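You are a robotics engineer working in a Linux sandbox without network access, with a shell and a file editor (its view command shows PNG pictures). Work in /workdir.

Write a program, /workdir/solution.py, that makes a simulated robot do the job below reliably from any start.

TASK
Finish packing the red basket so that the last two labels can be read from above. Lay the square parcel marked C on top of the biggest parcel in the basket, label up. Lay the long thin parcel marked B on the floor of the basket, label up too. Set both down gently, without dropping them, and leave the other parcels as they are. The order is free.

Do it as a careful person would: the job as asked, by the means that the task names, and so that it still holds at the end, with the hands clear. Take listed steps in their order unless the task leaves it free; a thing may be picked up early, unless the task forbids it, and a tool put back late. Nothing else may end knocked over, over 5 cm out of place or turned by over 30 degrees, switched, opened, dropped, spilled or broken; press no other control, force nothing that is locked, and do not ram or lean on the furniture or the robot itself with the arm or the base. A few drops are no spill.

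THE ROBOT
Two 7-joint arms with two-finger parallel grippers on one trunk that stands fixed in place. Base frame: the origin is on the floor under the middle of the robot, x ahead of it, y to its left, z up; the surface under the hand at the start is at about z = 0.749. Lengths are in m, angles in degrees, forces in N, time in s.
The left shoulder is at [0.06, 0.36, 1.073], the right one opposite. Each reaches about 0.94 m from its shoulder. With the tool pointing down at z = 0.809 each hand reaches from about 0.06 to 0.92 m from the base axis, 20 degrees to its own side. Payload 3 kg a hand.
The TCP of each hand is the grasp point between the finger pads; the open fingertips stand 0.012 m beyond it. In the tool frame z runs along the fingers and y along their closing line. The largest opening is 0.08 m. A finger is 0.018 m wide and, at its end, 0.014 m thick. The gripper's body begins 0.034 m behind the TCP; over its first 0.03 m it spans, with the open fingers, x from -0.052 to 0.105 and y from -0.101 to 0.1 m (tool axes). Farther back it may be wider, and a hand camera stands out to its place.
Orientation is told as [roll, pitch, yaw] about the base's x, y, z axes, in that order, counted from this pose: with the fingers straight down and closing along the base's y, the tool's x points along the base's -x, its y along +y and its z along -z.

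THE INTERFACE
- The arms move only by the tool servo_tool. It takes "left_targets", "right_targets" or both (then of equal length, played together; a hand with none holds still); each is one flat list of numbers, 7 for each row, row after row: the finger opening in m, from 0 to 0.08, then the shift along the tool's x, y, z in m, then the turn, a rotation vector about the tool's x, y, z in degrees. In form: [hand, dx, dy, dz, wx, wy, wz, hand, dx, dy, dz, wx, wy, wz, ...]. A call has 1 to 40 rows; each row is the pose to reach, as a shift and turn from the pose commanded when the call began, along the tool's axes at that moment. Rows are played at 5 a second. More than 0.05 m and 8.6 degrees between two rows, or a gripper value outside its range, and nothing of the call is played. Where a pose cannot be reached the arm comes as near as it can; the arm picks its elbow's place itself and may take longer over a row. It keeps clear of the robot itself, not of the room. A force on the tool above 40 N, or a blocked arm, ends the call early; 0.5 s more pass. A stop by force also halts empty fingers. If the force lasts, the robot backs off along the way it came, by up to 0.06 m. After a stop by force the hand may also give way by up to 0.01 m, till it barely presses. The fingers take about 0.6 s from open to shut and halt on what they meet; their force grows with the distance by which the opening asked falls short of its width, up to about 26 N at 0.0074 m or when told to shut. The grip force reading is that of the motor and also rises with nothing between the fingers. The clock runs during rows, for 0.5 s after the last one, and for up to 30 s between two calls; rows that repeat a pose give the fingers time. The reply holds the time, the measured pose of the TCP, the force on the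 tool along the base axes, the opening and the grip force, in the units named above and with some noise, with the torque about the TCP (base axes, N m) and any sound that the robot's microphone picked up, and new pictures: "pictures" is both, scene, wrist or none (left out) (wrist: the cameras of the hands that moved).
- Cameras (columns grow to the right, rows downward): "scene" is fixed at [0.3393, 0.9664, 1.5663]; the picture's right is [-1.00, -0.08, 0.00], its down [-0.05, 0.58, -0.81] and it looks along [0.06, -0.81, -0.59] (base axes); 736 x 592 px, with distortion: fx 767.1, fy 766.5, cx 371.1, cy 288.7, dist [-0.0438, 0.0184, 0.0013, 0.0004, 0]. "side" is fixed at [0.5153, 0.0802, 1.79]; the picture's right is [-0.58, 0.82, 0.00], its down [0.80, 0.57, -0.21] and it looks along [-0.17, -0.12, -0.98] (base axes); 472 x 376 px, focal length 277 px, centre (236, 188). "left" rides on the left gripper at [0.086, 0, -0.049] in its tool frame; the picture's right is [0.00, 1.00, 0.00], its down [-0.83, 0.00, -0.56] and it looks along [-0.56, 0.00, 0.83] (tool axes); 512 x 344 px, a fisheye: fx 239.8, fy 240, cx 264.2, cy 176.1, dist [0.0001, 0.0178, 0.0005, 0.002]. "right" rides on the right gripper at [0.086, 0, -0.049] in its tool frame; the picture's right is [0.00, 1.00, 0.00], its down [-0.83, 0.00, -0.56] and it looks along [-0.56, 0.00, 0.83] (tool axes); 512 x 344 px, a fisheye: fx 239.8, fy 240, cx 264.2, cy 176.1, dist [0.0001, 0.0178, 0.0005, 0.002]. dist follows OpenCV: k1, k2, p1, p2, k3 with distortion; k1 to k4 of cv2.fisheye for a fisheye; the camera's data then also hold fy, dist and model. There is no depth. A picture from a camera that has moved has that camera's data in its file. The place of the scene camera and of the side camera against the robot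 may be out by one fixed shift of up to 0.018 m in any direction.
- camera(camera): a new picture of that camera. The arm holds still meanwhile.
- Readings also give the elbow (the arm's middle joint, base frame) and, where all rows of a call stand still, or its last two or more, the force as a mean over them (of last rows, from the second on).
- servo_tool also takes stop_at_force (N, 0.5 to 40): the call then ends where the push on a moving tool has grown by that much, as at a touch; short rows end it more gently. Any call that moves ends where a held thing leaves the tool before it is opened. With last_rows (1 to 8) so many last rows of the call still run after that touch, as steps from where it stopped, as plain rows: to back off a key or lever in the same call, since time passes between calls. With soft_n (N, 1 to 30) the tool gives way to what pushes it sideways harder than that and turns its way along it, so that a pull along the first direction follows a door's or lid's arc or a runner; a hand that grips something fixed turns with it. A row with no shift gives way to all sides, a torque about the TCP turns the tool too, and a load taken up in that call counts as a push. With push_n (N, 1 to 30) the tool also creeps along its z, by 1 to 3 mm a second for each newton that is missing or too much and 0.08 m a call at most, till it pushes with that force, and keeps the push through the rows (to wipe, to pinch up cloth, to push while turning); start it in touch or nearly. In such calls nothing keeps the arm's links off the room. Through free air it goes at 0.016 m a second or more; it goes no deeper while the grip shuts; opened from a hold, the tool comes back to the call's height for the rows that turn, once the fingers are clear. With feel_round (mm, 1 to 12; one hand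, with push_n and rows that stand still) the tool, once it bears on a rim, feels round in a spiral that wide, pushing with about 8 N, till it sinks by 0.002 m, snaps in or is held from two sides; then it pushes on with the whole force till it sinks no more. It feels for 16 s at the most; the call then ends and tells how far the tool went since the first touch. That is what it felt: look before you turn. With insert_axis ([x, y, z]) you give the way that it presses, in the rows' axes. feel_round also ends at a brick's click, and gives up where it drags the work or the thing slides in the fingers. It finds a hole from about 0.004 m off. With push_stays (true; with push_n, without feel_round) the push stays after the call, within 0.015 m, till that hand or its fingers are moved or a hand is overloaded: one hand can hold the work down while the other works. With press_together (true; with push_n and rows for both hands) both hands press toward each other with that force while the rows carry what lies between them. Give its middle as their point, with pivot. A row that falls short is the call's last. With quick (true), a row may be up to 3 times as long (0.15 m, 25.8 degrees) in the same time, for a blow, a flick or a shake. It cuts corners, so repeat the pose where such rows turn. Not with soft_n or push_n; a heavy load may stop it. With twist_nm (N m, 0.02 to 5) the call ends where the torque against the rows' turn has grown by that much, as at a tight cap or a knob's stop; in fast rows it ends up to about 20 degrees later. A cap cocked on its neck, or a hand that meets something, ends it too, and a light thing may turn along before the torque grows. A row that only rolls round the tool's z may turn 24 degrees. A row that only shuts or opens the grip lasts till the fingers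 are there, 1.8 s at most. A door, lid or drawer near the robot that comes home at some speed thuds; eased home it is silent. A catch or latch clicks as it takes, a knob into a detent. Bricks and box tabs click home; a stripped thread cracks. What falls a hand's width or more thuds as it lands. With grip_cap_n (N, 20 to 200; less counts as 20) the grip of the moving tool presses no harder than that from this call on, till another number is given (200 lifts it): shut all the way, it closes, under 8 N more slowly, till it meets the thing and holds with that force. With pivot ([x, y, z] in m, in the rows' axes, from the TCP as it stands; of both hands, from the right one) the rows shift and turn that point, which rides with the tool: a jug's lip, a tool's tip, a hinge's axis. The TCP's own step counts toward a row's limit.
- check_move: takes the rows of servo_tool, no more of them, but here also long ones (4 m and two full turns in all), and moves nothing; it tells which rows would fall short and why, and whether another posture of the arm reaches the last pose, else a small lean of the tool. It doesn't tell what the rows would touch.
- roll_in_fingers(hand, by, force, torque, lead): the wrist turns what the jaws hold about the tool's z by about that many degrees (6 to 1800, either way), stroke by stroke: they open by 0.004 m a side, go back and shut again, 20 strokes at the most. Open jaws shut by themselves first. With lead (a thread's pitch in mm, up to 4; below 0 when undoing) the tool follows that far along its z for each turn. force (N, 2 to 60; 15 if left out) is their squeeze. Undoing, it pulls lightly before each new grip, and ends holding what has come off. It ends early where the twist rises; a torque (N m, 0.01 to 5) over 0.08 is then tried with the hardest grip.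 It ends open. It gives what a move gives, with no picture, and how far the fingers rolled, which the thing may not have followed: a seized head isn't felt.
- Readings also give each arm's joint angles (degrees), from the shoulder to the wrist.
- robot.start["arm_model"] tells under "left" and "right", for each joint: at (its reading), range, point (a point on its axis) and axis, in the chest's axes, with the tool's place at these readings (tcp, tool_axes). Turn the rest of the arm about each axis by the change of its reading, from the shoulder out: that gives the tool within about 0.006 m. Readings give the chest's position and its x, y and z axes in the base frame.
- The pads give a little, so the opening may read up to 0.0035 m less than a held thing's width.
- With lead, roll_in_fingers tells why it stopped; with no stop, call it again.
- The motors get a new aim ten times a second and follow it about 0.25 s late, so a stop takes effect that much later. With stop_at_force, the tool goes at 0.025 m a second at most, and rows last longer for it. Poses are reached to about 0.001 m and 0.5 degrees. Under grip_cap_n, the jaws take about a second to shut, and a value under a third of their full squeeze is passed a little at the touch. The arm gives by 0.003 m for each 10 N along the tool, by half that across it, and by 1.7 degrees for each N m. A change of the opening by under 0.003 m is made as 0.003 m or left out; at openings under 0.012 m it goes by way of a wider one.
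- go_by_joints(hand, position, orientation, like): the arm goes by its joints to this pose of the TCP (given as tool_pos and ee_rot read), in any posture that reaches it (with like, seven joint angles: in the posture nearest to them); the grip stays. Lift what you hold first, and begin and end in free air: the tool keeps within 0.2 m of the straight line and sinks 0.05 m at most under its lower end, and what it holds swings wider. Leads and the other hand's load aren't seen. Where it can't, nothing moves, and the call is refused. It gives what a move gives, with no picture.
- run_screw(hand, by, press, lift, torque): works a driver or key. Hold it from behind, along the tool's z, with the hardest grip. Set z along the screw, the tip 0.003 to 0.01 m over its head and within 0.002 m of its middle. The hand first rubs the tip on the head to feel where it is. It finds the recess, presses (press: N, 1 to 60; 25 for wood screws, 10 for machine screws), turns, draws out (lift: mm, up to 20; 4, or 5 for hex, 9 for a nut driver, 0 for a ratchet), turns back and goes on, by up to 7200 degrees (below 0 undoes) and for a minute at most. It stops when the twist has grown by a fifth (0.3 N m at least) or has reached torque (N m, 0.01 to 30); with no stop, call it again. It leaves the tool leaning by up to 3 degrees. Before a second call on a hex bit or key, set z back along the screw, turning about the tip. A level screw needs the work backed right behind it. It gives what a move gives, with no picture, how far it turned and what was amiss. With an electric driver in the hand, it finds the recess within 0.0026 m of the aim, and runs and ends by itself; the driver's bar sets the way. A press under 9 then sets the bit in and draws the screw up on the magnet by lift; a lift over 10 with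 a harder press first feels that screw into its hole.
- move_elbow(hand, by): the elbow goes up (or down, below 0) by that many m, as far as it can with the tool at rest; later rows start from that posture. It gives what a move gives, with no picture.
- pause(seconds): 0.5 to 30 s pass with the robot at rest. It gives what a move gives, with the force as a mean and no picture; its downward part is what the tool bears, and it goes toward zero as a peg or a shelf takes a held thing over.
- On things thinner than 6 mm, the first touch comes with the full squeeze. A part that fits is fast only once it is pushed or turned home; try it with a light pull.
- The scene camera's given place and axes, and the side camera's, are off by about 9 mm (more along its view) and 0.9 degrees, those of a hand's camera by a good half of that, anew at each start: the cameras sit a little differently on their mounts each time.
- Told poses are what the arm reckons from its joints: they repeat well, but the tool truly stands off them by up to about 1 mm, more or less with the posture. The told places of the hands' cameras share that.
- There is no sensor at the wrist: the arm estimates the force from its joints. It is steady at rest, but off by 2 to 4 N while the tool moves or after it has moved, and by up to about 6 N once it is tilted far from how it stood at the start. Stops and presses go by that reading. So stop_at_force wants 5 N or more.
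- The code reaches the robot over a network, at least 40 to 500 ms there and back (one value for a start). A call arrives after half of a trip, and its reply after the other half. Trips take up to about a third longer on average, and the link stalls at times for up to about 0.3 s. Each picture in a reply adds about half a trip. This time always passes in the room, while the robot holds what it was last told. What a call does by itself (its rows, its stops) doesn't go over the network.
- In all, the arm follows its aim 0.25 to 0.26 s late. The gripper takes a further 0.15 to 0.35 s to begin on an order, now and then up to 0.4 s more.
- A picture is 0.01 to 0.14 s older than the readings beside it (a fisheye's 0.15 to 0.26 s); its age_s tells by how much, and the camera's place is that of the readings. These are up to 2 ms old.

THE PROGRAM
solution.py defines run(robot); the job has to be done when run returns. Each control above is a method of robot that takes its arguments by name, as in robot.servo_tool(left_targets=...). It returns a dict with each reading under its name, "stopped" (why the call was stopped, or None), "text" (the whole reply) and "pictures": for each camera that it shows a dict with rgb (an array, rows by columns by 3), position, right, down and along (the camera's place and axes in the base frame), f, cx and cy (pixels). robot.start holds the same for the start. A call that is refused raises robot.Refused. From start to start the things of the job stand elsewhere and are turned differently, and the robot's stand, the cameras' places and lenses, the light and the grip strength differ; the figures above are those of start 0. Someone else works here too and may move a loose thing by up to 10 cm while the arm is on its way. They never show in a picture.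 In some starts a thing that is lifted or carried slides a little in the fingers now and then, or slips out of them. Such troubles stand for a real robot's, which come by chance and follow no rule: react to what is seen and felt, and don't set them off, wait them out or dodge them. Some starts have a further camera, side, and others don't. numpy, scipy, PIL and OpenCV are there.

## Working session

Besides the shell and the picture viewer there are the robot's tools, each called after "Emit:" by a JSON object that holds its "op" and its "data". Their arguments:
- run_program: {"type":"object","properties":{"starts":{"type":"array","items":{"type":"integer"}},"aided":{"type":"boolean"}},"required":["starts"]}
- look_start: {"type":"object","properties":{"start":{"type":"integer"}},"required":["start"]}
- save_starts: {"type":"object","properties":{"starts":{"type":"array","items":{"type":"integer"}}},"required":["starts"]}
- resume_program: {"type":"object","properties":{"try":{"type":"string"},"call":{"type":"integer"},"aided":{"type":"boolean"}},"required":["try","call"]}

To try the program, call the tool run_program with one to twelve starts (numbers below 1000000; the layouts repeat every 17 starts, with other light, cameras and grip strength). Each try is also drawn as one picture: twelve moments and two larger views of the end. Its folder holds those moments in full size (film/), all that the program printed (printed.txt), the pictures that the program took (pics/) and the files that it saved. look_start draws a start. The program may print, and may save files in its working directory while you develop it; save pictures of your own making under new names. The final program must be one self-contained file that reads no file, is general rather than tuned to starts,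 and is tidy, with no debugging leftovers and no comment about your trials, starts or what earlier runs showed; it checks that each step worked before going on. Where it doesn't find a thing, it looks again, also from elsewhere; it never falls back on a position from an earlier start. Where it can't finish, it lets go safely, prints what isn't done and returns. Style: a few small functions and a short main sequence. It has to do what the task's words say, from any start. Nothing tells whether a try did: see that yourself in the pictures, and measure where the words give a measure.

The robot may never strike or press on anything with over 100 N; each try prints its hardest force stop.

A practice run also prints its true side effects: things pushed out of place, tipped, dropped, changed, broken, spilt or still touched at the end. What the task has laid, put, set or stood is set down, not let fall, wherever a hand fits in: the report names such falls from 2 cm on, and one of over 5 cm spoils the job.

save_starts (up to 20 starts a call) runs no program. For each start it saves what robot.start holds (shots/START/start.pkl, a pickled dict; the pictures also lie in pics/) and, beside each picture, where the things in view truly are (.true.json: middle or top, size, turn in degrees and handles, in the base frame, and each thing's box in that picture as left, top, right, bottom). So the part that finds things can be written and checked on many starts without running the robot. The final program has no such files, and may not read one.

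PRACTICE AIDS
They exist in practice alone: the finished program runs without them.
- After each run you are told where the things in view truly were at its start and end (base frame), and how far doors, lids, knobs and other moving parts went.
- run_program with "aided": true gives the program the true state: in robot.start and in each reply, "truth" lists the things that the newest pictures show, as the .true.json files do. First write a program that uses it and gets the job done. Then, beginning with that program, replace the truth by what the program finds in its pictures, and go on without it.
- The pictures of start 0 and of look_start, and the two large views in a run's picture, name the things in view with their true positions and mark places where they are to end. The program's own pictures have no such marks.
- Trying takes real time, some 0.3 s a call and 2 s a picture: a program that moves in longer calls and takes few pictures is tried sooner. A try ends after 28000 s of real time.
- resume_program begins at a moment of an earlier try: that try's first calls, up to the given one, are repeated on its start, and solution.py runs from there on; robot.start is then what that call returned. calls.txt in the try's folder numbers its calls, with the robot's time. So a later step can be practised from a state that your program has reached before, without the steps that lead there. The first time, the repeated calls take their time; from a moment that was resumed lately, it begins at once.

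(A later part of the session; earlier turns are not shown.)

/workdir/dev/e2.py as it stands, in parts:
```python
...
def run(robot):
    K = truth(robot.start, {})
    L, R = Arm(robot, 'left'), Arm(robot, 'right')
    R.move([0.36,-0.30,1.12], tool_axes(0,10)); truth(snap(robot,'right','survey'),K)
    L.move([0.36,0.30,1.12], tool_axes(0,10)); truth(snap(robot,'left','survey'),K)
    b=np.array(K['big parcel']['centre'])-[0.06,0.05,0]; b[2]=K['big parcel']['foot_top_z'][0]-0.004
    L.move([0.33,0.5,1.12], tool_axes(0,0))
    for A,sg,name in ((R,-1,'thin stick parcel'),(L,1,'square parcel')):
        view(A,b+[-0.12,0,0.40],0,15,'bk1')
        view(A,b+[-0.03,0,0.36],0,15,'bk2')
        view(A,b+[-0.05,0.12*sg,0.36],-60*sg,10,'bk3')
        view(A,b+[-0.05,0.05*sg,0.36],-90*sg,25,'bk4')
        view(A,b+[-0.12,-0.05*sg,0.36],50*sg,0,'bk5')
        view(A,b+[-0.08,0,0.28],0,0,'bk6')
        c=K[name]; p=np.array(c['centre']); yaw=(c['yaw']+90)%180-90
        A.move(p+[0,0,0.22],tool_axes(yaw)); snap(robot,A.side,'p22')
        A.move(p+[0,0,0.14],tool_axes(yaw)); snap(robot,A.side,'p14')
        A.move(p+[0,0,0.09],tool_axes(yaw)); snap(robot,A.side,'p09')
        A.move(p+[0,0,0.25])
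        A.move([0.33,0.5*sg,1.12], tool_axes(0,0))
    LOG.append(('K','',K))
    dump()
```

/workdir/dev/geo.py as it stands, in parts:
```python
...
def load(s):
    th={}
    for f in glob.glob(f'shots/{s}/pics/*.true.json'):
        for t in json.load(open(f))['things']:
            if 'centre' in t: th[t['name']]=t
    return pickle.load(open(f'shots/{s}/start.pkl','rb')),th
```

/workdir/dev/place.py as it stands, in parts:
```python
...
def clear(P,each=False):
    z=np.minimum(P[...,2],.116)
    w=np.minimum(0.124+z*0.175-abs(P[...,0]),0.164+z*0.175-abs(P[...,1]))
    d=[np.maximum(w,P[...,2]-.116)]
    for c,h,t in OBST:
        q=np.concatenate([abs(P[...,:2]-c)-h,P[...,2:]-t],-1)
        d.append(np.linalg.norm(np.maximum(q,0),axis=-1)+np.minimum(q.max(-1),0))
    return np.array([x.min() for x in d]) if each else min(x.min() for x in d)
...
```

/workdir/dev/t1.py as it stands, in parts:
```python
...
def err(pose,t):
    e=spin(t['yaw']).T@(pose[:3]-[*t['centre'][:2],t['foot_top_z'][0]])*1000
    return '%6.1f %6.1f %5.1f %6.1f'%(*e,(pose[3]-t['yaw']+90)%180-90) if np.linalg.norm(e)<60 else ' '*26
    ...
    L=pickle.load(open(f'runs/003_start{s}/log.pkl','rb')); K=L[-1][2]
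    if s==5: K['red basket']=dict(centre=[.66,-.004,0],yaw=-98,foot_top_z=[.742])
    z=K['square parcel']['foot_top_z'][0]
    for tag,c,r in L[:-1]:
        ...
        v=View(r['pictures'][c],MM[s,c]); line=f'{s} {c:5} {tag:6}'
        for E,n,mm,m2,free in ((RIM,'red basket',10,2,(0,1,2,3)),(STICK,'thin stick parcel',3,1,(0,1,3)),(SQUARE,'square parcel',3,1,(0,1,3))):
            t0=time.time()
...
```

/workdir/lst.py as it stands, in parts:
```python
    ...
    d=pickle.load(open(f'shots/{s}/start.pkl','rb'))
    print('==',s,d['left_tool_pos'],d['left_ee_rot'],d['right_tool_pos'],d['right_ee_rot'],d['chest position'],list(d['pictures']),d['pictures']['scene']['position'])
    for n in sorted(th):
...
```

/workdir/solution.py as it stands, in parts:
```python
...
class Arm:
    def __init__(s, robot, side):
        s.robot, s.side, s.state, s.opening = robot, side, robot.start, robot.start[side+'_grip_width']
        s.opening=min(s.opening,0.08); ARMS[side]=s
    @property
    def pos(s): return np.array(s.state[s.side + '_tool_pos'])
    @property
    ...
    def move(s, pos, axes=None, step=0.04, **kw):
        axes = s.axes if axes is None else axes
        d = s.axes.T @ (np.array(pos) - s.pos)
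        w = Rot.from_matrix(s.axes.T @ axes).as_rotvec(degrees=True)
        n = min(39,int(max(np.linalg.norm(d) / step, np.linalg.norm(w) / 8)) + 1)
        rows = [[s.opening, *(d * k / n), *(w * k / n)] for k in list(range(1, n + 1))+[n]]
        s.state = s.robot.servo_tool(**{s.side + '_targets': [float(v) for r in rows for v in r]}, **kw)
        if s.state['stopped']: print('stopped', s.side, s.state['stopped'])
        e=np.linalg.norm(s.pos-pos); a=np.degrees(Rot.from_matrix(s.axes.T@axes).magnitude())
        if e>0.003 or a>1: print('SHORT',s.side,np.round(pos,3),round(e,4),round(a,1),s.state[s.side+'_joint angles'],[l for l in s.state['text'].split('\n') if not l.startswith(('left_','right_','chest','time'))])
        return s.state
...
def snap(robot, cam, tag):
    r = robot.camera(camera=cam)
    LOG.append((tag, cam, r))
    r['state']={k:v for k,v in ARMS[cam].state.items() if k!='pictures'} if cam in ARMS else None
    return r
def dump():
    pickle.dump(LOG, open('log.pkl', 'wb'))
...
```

```bash
cd /workdir; cat > dev/aided.py <<'E'
import itertools, pickle, time
from collections import namedtuple
import numpy as np
from scipy.spatial.transform import Rotation

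Box = namedtuple("Box", "pose size")
Grasp = namedtuple("Grasp", "along height lean opening")
Parcel = namedtuple("Parcel", "name size holds spare")
STICK = Parcel("thin stick parcel", (0.183, 0.029, 0.024), (0.035, 0.02, 0.055, 0.075, 0, -0.04, -0.075), 0.02)
SQUARE = Parcel("square parcel", (0.077, 0.073, 0.032), (0, 0.018, -0.018), 0.007)
LEANS = (0, 10, 20, -10, 30, 40)
BIG = (0.190, 0.126, 0.064)
FLOOR, RIM_TOP = 0.004, 0.12
DOWN = np.diag([-1.0, 1.0, -1.0])
CAMERA = np.array([0.086, 0, -0.049])

def tool_axes(yaw, lean):
    return Rotation.from_euler("ZY", [yaw, lean], degrees=True).as_matrix() @ DOWN

def turned(points, yaw):
    c, s = np.cos(np.radians(yaw)), np.sin(np.radians(yaw))
    x, y, z = np.moveaxis(np.asarray(points, float), -1, 0)
    return np.stack(np.broadcast_arrays(c * x - s * y, s * x + c * y, z), -1)

def placed(points, pose):
    return turned(points, pose[..., 3]) + pose[..., :3]

def local(points, pose):
    return turned(points - pose[:3], -pose[3])

def wires(x, y, z, step=0.012):
    ticks = [np.linspace(a, b, int(abs(b - a) / step) + 2) for a, b in (x, y, z)]
    points = np.array(list(itertools.product(*ticks)))
    return points[((points == points[0]) | (points == points[-1])).sum(1) >= 2]

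def hand_points(grasp, opening):
    palm = wires((-1, 1), (-0.102, 0.102), (-0.11, -0.034), 1)
    palm = wires((-0.019, 0.019), (-0.102, 0.102), (-0.11, -0.034))
    palm[:, 0] *= np.interp(palm[:, 2], (-0.1, -0.034), (1.5, 1))
    tip, root = opening / 2 + 0.015, opening / 2 + 0.026
    points = np.vstack([palm, wires((-0.052, -0.028), (-0.021, 0.021), (-0.09, -0.046), 0.03),
        wires((0.075, 0.112), (-0.014, 0.014), (-0.078, -0.04), 0.03),
        wires((-0.044, 0.044), (-0.044, 0.09), (-0.16, -0.11), 0.03),
        wires((-0.01, 0.01), (-tip, tip), (-0.01, 0.012), 0.1), wires((-0.01, 0.01), (-root, root), (-0.034, -0.025), 0.1)])
    return points @ tool_axes(0, grasp.lean).T + [grasp.along, 0, grasp.height]

def parcel_points(size):
    return wires((-size[0] / 2, size[0] / 2), (-size[1] / 2, size[1] / 2), (0, size[2]))

def box_gap(points, box):
    over = local(points, box.pose)
    over[..., :2] = abs(over[..., :2])
    over -= np.multiply(box.size, (0.5, 0.5, 1))
    return np.linalg.norm(np.maximum(over, 0), axis=-1) + np.minimum(over.max(-1), 0)

def room(points, basket, boxes, inside):
    gaps = [box_gap(points, box) for box in boxes]
    wall = box_gap(points, Box(basket, (0.396, 0.314, RIM_TOP)))
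    if inside:
        x, y, z = np.moveaxis(local(points, basket), -1, 0)
        wall = np.maximum(wall, np.minimum(0.163 - abs(x), 0.123 - abs(y)) + 0.175 * np.minimum(z, RIM_TOP))
    return np.min([wall, *gaps], axis=(0, -1))

LOG = []; K = {}
def note(r, tag):
    for t in r.get('truth') or []:
        if 'centre' in t:
            old = K.get(t['name'])
            if old and (np.linalg.norm(np.subtract(old['centre'], t['centre'])) > 0.0015 or old['tilt']!=t['tilt']): print('   moved', tag, t['name'], t['centre'], t['yaw'], t['tilt'], t['foot_top_z'])
            K[t['name']] = t
        elif t['name'] == 'red basket': K['floor'] = t
def true_pose(name):
    t = K[name]
    if name == 'floor': return np.array([*t['top'][:2], t['top'][2] - FLOOR, t['yaw']])
    return np.array([*t['centre'][:2], t['foot_top_z'][0], t['yaw']])

class Trouble(Exception): pass

class Arm:
    def __init__(self, robot, side):
        self.robot, self.side, self.reply = robot, side, robot.start
        self.sign = 1 if side == "left" else -1
        self.shoulder = np.add(robot.start["chest position"], robot.start["arm_model"][side]["point"][0])
        self.pose = np.r_[self.reading("tool_pos"), self.reading("ee_rot")[2], 0]
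        self.opening = 0.08

    def reading(self, name):
        return np.array(self.reply[f"{self.side}_{name}"])

    def rows(self, poses):
        axes = Rotation.from_euler("xyz", self.reading("ee_rot"), degrees=True).as_matrix() @ DOWN
        rows = [[self.opening, *((pose[:3] - self.reading("tool_pos")) @ axes),
                 *Rotation.from_matrix(axes.T @ tool_axes(*pose[3:])).as_rotvec(degrees=True)] for pose in poses]
        return {f"{self.side}_targets": np.ravel(rows).tolist()}

    def path(self, start, goal, step, turn=7):
        ends = np.array([start, goal], float)
        arm = ends[:, 0] - self.shoulder[0] + 1j * (ends[:, 1] - self.shoulder[1])
        length = np.hypot(abs(arm).max() * abs(np.log(arm[1] / arm[0])), goal[2] - start[2])
        count = int(max(length / step, np.linalg.norm(ends[1, 3:] - ends[0, 3:]) / turn)) + 2
        poses, arc = np.linspace(*ends, count), np.exp(np.linspace(*np.log(arm), count))
        poses[:, :2] = np.c_[arc.real, arc.imag] + self.shoulder[:2]
        return poses[1:]

    def move(self, goal, step=0.04, **options):
        poses = self.path(self.pose, goal, step)
        for part in np.array_split(poses, len(poses) // 39 + 1):
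            self.reply = self.robot.servo_tool(**self.rows([*part, part[-1]]), **options)
            note(self.reply, 'move')
            axes = Rotation.from_euler("xyz", self.reading("ee_rot"), degrees=True)
            roll, lean, yaw = self.reading("ee_rot")
            near = part[np.linalg.norm(part[:, :3] - self.reading("tool_pos"), axis=1).argmin()] if self.reply["stopped"] or 'out of reach' in self.reply['text'] else part[-1]
            self.pose = np.r_[self.reading("tool_pos"), near[3] + (yaw - near[3] + 180) % 360 - 180, lean]
            extra = [l for l in self.reply['text'].split('\n') if not l.startswith(('left', 'right_', 'right joints', 'chest', 'time', 'stops so')) or 'hand' in l]
            if extra: print('  ', self.side, self.reply['time_s'], self.pose.round(4), extra, self.reading('wrist_force'), self.reading('grip_width'), self.reading('joint angles'))
            if self.reply["stopped"] or np.linalg.norm(self.pose[:3] - part[-1, :3]) > 0.005:
                return False
        return True

    def go(self, goal, step=0.04, **options):
        if not self.move(goal, step, **options):
            raise Trouble(f"{self.side} did not get to {np.round(goal,3)}")

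    def travel(self, goal, height, step=0.04):
        if self.pose[2] < height - 0.005: self.go(np.r_[self.pose[:2], height, self.pose[3:]], step)
        self.go(np.r_[goal[:2], max(height, goal[2]), goal[3:]], step)

    def grip(self, opening):
        self.opening = opening
        self.reply = self.robot.servo_tool(**{f"{self.side}_targets": [opening, 0, 0, 0, 0, 0, 0] * 2})
        note(self.reply, 'grip')
        print('   grip', self.reply['time_s'], opening, self.reading('grip_width'), self.reading('finger_force'), self.reading('tool_pos'), self.reading('wrist_force'))

    def look(self, tag):
        r = self.robot.camera(camera=self.side); note(r, tag)
        LOG.append(dict(tag=tag, side=self.side, picture=r['pictures'][self.side], K=dict(K), pose=self.pose.copy(), rot=self.reading('ee_rot'), opening=float(self.reading('grip_width'))))

    def reach(self, tcp, yaw, lean):
        """Margin in m to the arm's limits"""
        wrist = tcp + turned([0.207 * np.sin(np.radians(lean)), 0, 0], yaw) - self.shoulder
        radius = np.hypot(wrist[..., 0], wrist[..., 1])
        twist = self.sign * (yaw - np.degrees(np.arctan2(wrist[..., 1], wrist[..., 0]))) + 45
        return np.min([radius - 0.29, 0.795 - radius, (160 - abs(twist)) * 0.002], 0)

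    def park(self):
        self.travel(np.array([0.36, self.sign * 0.45, 1.14, 0, 5]), 0.95)

def tool_pose(pose, grasp, above=0):
    return np.r_[placed([grasp.along, 0, grasp.height + above], pose), pose[3], grasp.lean]

def eye_pose(eye, yaw, lean):
    return np.r_[eye - tool_axes(yaw, lean) @ CAMERA, yaw, lean]

def best_spot(score, middle, extent):
    step = np.array([*np.divide(extent, 7), 0, 10])
    ticks = itertools.product(range(-7, 8), range(-7, 8), [0], range(-18, 18))
    poses = middle + np.array(list(ticks)) * step
    around = np.array(list(itertools.product((-1, 0, 1), (-1, 0, 1), [0], (-1, 0, 1))))
    for _ in range(6):
        scores = np.concatenate([score(part) for part in np.array_split(poses, 20)])
        best, step = poses[np.argsort(-scores)[:25]], step / 2
        poses = np.unique((best[:, None] + around * step).reshape(-1, 4).round(5), axis=0)
    return best[0]

def margin(arm, points, grasp, poses, basket, boxes, inside):
    tcp = placed([grasp.along, 0, 0], poses)
    return np.minimum(room(placed(points, poses[..., None, :]), basket, boxes, inside), arm.reach(tcp, poses[..., 3], grasp.lean))

def goal_for(arm, parcel, grasp, basket, contents):
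    points = np.vstack([hand_points(grasp, parcel.size[1] + 0.007), parcel_points(parcel.size)])
    if parcel is STICK:
        middle, extent, boxes, pull = np.r_[basket[:2], basket[2] + FLOOR], (0.07, 0.1), contents, 0
    else:
        middle, extent, boxes, pull = contents[0].pose[:3] + [0, 0, BIG[2]], (0.015, 0.03), [], 0.3
    fit = lambda poses: margin(arm, points, grasp, poses, basket, boxes, True)
    spot = best_spot(lambda poses: np.minimum(fit(poses), 0.02) - pull * np.linalg.norm(poses[:, :3] - middle, axis=1) - pull*0.005*np.sin(np.radians(2*(poses[:,3]-basket[3])))**2-abs(poses[:,3])*1e-6, np.r_[middle, -75 * arm.sign], extent)
    return spot, fit(spot)

def stage_for(arm, parcel, grasp, pose, basket, boxes):
    points = np.vstack([hand_points(grasp, 0.08), parcel_points(parcel.size)])
    fit = lambda poses: margin(arm, points, grasp, poses, basket, boxes, False)
    spot = best_spot(lambda poses: np.minimum(fit(poses), 0.06) - 0.1 * np.linalg.norm((poses - pose) * [1, 1, 0, 0.001], axis=1), np.r_[0.52, 0.3 * arm.sign, basket[2], -45 * arm.sign], (0.1, 0.2))
    return spot, fit(spot)

def plan(arms, parcel, pose, basket, contents, others):
    options = []
    for arm, turn, (i, along), lean in itertools.product(arms, (-360, -180, 0, 180, 360), enumerate(parcel.holds), LEANS):
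        grasp = Grasp(along, 0.018, lean, parcel.size[1] + parcel.spare)
        start = pose + [0, 0, 0, turn]
        fit = margin(arm, hand_points(grasp, grasp.opening), grasp, start, basket, others, False)
        if fit > 0.003:
            options.append((i + abs(lean) / 12 - 400 * min(fit, 0.015) + 20 * max(0, -arm.sign * pose[1]) + abs(start[3] - (110 if parcel is STICK else 30) * -arm.sign) / 200, arm, start, grasp, fit))
    options.sort(key=lambda o: o[0])
    if not options: raise Trouble('no grasp')
    for _, arm, start, grasp, f in options[:5]:
        spot, fit = goal_for(arm, parcel, grasp, basket, contents)
        print('   option', arm.side, start.round(3), grasp, round(f, 4), spot.round(3), round(fit, 4))
        if fit > 0.007: return arm, start, grasp, spot, True
    _, arm, start, grasp, f = options[0]
    return arm, start, grasp, stage_for(arm, parcel, grasp, start, basket, others)[0], False

def contents_now():
    return [Box(true_pose(n), K[n]['size']) for n in ('big parcel', 'tiny parcel', 'short roll parcel') if n in K]

def pack(arms, parcel, other):
    for attempt in range(4):
        basket = true_pose('floor'); pose = true_pose(parcel.name); high = basket[2] + 0.19
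        print(parcel.name, 'attempt', attempt, pose, K[parcel.name]['tilt'])
        if K[parcel.name]['tilt'] > 10 or abs(pose[2] - basket[2]) > 0.003: return
        t0 = time.time()
        arm, start, grasp, spot, final = plan(arms, parcel, pose, basket, contents_now(), [Box(true_pose(other.name), other.size)])
        print('   plan', round(time.time() - t0, 1), spot.round(3), final)
        try:
            view = tool_pose(start, grasp._replace(along=grasp.along), 0.17)
            arm.travel(view, high); arm.grip(grasp.opening); arm.look('hover ' + parcel.name)
            arm.go(tool_pose(start, grasp, 0.06)); arm.look('close ' + parcel.name)
            if np.linalg.norm(true_pose(parcel.name)[:2] - pose[:2]) > 0.002: raise Trouble('it moved')
            arm.go(tool_pose(start, grasp, 0.03), 0.01)
            arm.go(tool_pose(start, grasp), 0.002, stop_at_force=7)
            arm.grip(0); arm.look('held ' + parcel.name)
            gap = room(placed(np.vstack([parcel_points(parcel.size)]), start), basket, [], False)
            if gap < 0.012:
                away = local(start[:3], basket); away = away - np.clip(away, [-0.19, -0.15, -1], [0.19, 0.15, 1]); away = turned(away / np.linalg.norm(away), basket[3])
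                arm.go(arm.pose + np.r_[away[:2] * (0.015 - gap), 0.01, 0, 0], 0.006)
            arm.go(np.r_[arm.pose[:2], high if final else basket[2] + 0.04, arm.pose[3:]], 0.02); arm.look('lifted ' + parcel.name)
            arm.travel(tool_pose(spot, grasp), arm.pose[2], 0.03); arm.look('over ' + parcel.name)
            print('   over', arm.pose.round(4), arm.reading('joint angles'))
            arm.go(tool_pose(spot, grasp, 0.012), 0.004, stop_at_force=7); arm.look('low ' + parcel.name)
            arm.move(tool_pose(spot, grasp, -0.004), 0.0005, stop_at_force=5)
            arm.grip(parcel.size[1] + 0.007)
            arm.go(arm.pose + [0, 0, 0.03, 0, 0], 0.006); arm.look('left ' + parcel.name)
            arm.go(np.r_[arm.pose[:2], high, arm.pose[3:]], 0.02); arm.look('done ' + parcel.name)
            if final:
                arm.go(np.r_[arm.pose[:2], high+0.06, arm.pose[3:]], 0.02) if parcel is STICK else 0; arm.look('done2 ' + parcel.name)
                arm.park(); return
        except Trouble as e:
            print('TROUBLE', e); arm.look('trouble')
            arm.grip(min(0.08,parcel.size[1] + 0.01))
            arm.move(np.r_[arm.pose[:2], high + 0.05, arm.pose[3:]], 0.02); arm.look('trouble2'); arm.park(); arm.look('parked'); note(arm.robot.camera(camera='scene'),'scene')

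def run(robot):
    note(robot.start, 'start')
    arms = [Arm(robot, s) for s in ('left', 'right')]
    try:
        for arm in arms:
            LOG.append(dict(tag='start', side=arm.side, picture=robot.start['pictures'][arm.side], K=dict(K), pose=arm.pose.copy(), opening=0.08))
            arm.park(); arm.look('park')
        for arm in arms:
            arm.go(np.array([0.40, 0.12 * arm.sign, 1.08, -20 * arm.sign, 10])); arm.look('survey')
            basket = true_pose('floor')
            arm.move(eye_pose(basket[:3] + [-0.10, 0.08*arm.sign, 0.38], -40 * arm.sign, 0)); arm.look('basket1')
            arm.move(eye_pose(basket[:3] + [0.02, 0, 0.37], -150 * arm.sign, 22)); arm.look('basket2')
            arm.park()
        pack(arms, STICK, SQUARE)
        pack(arms, SQUARE, STICK)
    except Trouble as e:
        print('FAILED', e)
    for arm in arms: arm.look('end')
    pickle.dump(LOG, open('log.pkl', 'wb'))
    print('.'*1500)
E
cp dev/aided.py solution.py; cat > /tmp/a.py <<'E'
import sys; sys.path.insert(0,'dev')
import aided as A, geo, numpy as np, json,glob,time
class Rb: pass
for s in range(17):
    d,th=geo.load(s); r=Rb(); r.start=d; A.K.clear()
    for f in glob.glob(f'shots/{s}/pics/*.true.json'): A.note(dict(truth=json.load(open(f))['things']),'')
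    arms=[A.Arm(r,x) for x in ('left','right')]
    for p,o in ((A.STICK,A.SQUARE),(A.SQUARE,A.STICK)):
        print(s,p.name[:4],end=''); t=time.time()
        try:
            x=A.plan(arms,p,A.true_pose(p.name),A.true_pose('floor'),A.contents_now(),[A.Box(A.true_pose(o.name),o.size)])
            if not x[-1]: print('   STAGE',x[3])
        except A.Trouble as e: print(e)
print(time.time()-t)
E
python3 /tmp/a.py
```

```text
0 thin   option right [ 0.517 -0.316  0.749 80.   ] Grasp(along=0.035, height=0.018, lean=0, opening=0.049) 0.1354 [6.58000e-01 3.10000e-02 7.53000e-01 1.64062e+02] 0.0116
0 squa   option left [ 0.303  0.067  0.749 13.   ] Grasp(along=0, height=0.018, lean=0, opening=0.08) 0.0907 [ 0.748  0.141  0.817 -4.688] 0.0284
1 thin   option right [  0.622  -0.231   0.741 158.   ] Grasp(along=0.035, height=0.018, lean=0, opening=0.049) 0.0151 [6.72000e-01 3.70000e-02 7.45000e-01 1.69688e+02] 0.011
1 squa   option left [0.405 0.294 0.741 7.   ] Grasp(along=0, height=0.018, lean=0, opening=0.08) 0.0614 [0.75  0.156 0.809 0.625] 0.0289
2 thin   option right [ 0.386 -0.187  0.747 99.   ] Grasp(along=0.035, height=0.018, lean=0, opening=0.049) 0.0156 [6.33000e-01 2.80000e-02 7.51000e-01 1.65938e+02] 0.0109
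2 squa   option left [  0.395   0.279   0.747 -70.   ] Grasp(along=0, height=0.018, lean=-10, opening=0.08) 0.0152 [ 0.718  0.141  0.815 -2.812] 0.0282
3 thin   option right [ 5.03e-01 -1.57e-01  7.41e-01  2.19e+02] Grasp(along=0.075, height=0.018, lean=10, opening=0.049) 0.013 [ 6.1500e-01  7.3000e-02  7.4500e-01 -8.0938e+01] 0.0093
3 squa   option left [0.359 0.469 0.741 3.   ] Grasp(along=0, height=0.018, lean=0, opening=0.08) 0.0282 [ 0.711  0.132  0.809 -1.875] 0.0288
4 thin   option right [ 0.363 -0.246  0.752 82.   ] Grasp(along=0.035, height=0.018, lean=0, opening=0.049) 0.0517 [6.41000e-01 5.90000e-02 7.56000e-01 1.66562e+02] 0.0112
4 squa   option left [ 0.402  0.299  0.752 27.   ] Grasp(along=0, height=0.018, lean=0, opening=0.08) 0.0383 [ 0.726  0.172  0.82  -2.812] 0.0288
5 thin   option right [ 0.334 -0.498  0.742 44.   ] Grasp(along=0.035, height=0.018, lean=0, opening=0.049) 0.03 [ 6.32000e-01 -6.50000e-02  7.46000e-01  1.60938e+02] 0.0113
5 squa   option left [ 4.32e-01  3.20e-02  7.42e-01 -4.80e+01] Grasp(along=-0.018, height=0.018, lean=-10, opening=0.08) 0.0122 [ 0.727  0.041  0.81  -7.812] 0.0276
6 thin   option right [ 0.396 -0.405  0.755 17.   ] Grasp(along=0.035, height=0.018, lean=0, opening=0.049) 0.0808 [ 6.63000e-01 -1.00000e-02  7.59000e-01  1.71875e+02] 0.0114
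6 squa   option left [ 0.316  0.335  0.755 49.   ] Grasp(along=0, height=0.018, lean=20, opening=0.08) 0.0135 [ 7.37000e-01  1.11000e-01  8.23000e-01 -1.76875e+02] 0.0277
7 thin   option right [ 3.32e-01 -3.70e-02  7.43e-01  7.50e+01] Grasp(along=0.035, height=0.018, lean=0, opening=0.049) 0.1042 [ 6.84000e-01 -4.90000e-02  7.47000e-01  1.61875e+02] 0.0112
7 squa   option left [ 0.483  0.341  0.743 50.   ] Grasp(along=0, height=0.018, lean=0, opening=0.08) 0.0447 [ 0.775  0.06   0.811 -6.875] 0.02
8 thin   option right [  0.461  -0.235   0.748 169.   ] Grasp(along=0.035, height=0.018, lean=0, opening=0.049) 0.0428 [6.07e-01 3.60e-02 7.52e-01 1.65e+02] 0.0115
8 squa   option left [ 0.331  0.158  0.748 42.   ] Grasp(along=0, height=0.018, lean=0, opening=0.08) 0.048 [ 0.695  0.148  0.816 -3.75 ] 0.0286
9 thin   option right [ 0.324 -0.422  0.741 63.   ] Grasp(along=0.035, height=0.018, lean=20, opening=0.049) 0.0238 [6.4300e-01 3.7000e-02 7.4500e-01 1.6625e+02] 0.011
9 squa   option left [ 3.93e-01 -4.20e-02  7.41e-01 -1.15e+02] Grasp(along=0.018, height=0.018, lean=20, opening=0.08) 0.0132 [ 7.1500e-01  1.5200e-01  8.0900e-01 -1.8375e+02] 0.0284
10 thin   option right [  0.359  -0.368   0.754 -19.   ] Grasp(along=0.035, height=0.018, lean=0, opening=0.049) 0.043 [6.27000e-01 2.30000e-02 7.58000e-01 1.66562e+02] 0.0113
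10 squa   option left [  0.275   0.22    0.754 -17.   ] Grasp(along=0, height=0.018, lean=20, opening=0.08) 0.0354 [ 7.12000e-01  1.37000e-01  8.22000e-01 -1.82812e+02] 0.0264
11 thin   option right [  0.378  -0.261   0.754 118.   ] Grasp(along=0.035, height=0.018, lean=0, opening=0.049) 0.0384 [ 6.89000e-01 -1.40000e-01  7.58000e-01  1.74688e+02] 0.0112
11 squa   option left [  0.323   0.131   0.754 -55.   ] Grasp(along=0, height=0.018, lean=0, opening=0.08) 0.0587 [ 0.742 -0.009  0.822  4.688] 0.02
12 thin   option right [ 0.331 -0.271  0.754 84.   ] Grasp(along=0.035, height=0.018, lean=10, opening=0.049) 0.0309 [ 6.64000e-01 -2.10000e-02  7.58000e-01  1.64375e+02] 0.0123
12 squa   option left [   0.307    0.216    0.754 -111.   ] Grasp(along=0, height=0.018, lean=20, opening=0.08) 0.0154 [ 7.47000e-01  9.40000e-02  8.22000e-01 -1.82812e+02] 0.0274
13 thin   option right [  0.524  -0.194   0.753 164.   ] Grasp(along=0.075, height=0.018, lean=30, opening=0.049) 0.0067 [ 6.250e-01  5.800e-02  7.570e-01 -8.875e+01] 0.0065
   option right [  0.524  -0.194   0.753 164.   ] Grasp(along=0.075, height=0.018, lean=40, opening=0.049) 0.0066 [ 6.20e-01  8.10e-02  7.57e-01 -9.00e+01] -0.0017
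   option left [ 5.24e-01 -1.94e-01  7.53e-01 -1.96e+02] Grasp(along=0.075, height=0.018, lean=30, opening=0.049) 0.0067 [ 6.280e-01  5.800e-02  7.570e-01 -9.125e+01] 0.0078
13 squa   option left [0.339 0.099 0.753 6.   ] Grasp(along=0, height=0.018, lean=0, opening=0.08) 0.0921 [ 0.723  0.093  0.821 -5.625] 0.0292
14 thin   option right [  0.439  -0.214   0.741 -91.   ] Grasp(along=0.035, height=0.018, lean=0, opening=0.049) 0.0153 [ 6.45000e-01 -3.30000e-02  7.45000e-01  1.60938e+02] 0.0113
14 squa   option left [  0.381   0.153   0.741 -75.   ] Grasp(along=0, height=0.018, lean=0, opening=0.08) 0.0446 [ 0.74   0.073  0.809 -7.812] 0.028
15 thin   option right [  0.308  -0.193   0.752 107.   ] Grasp(along=0.035, height=0.018, lean=0, opening=0.049) 0.021 [6.80000e-01 1.00000e-02 7.56000e-01 1.61562e+02] 0.011
15 squa   option left [ 0.466  0.136  0.752 12.   ] Grasp(along=0, height=0.018, lean=0, opening=0.08) 0.031 [ 0.774  0.117  0.82  -6.875] 0.0292
16 thin   option right [  0.489  -0.352   0.752 173.   ] Grasp(along=0.035, height=0.018, lean=0, opening=0.049) 0.0675 [6.3400e-01 8.4000e-02 7.5600e-01 1.7125e+02] 0.0111
16 squano grasp
0.0941629409790039
```

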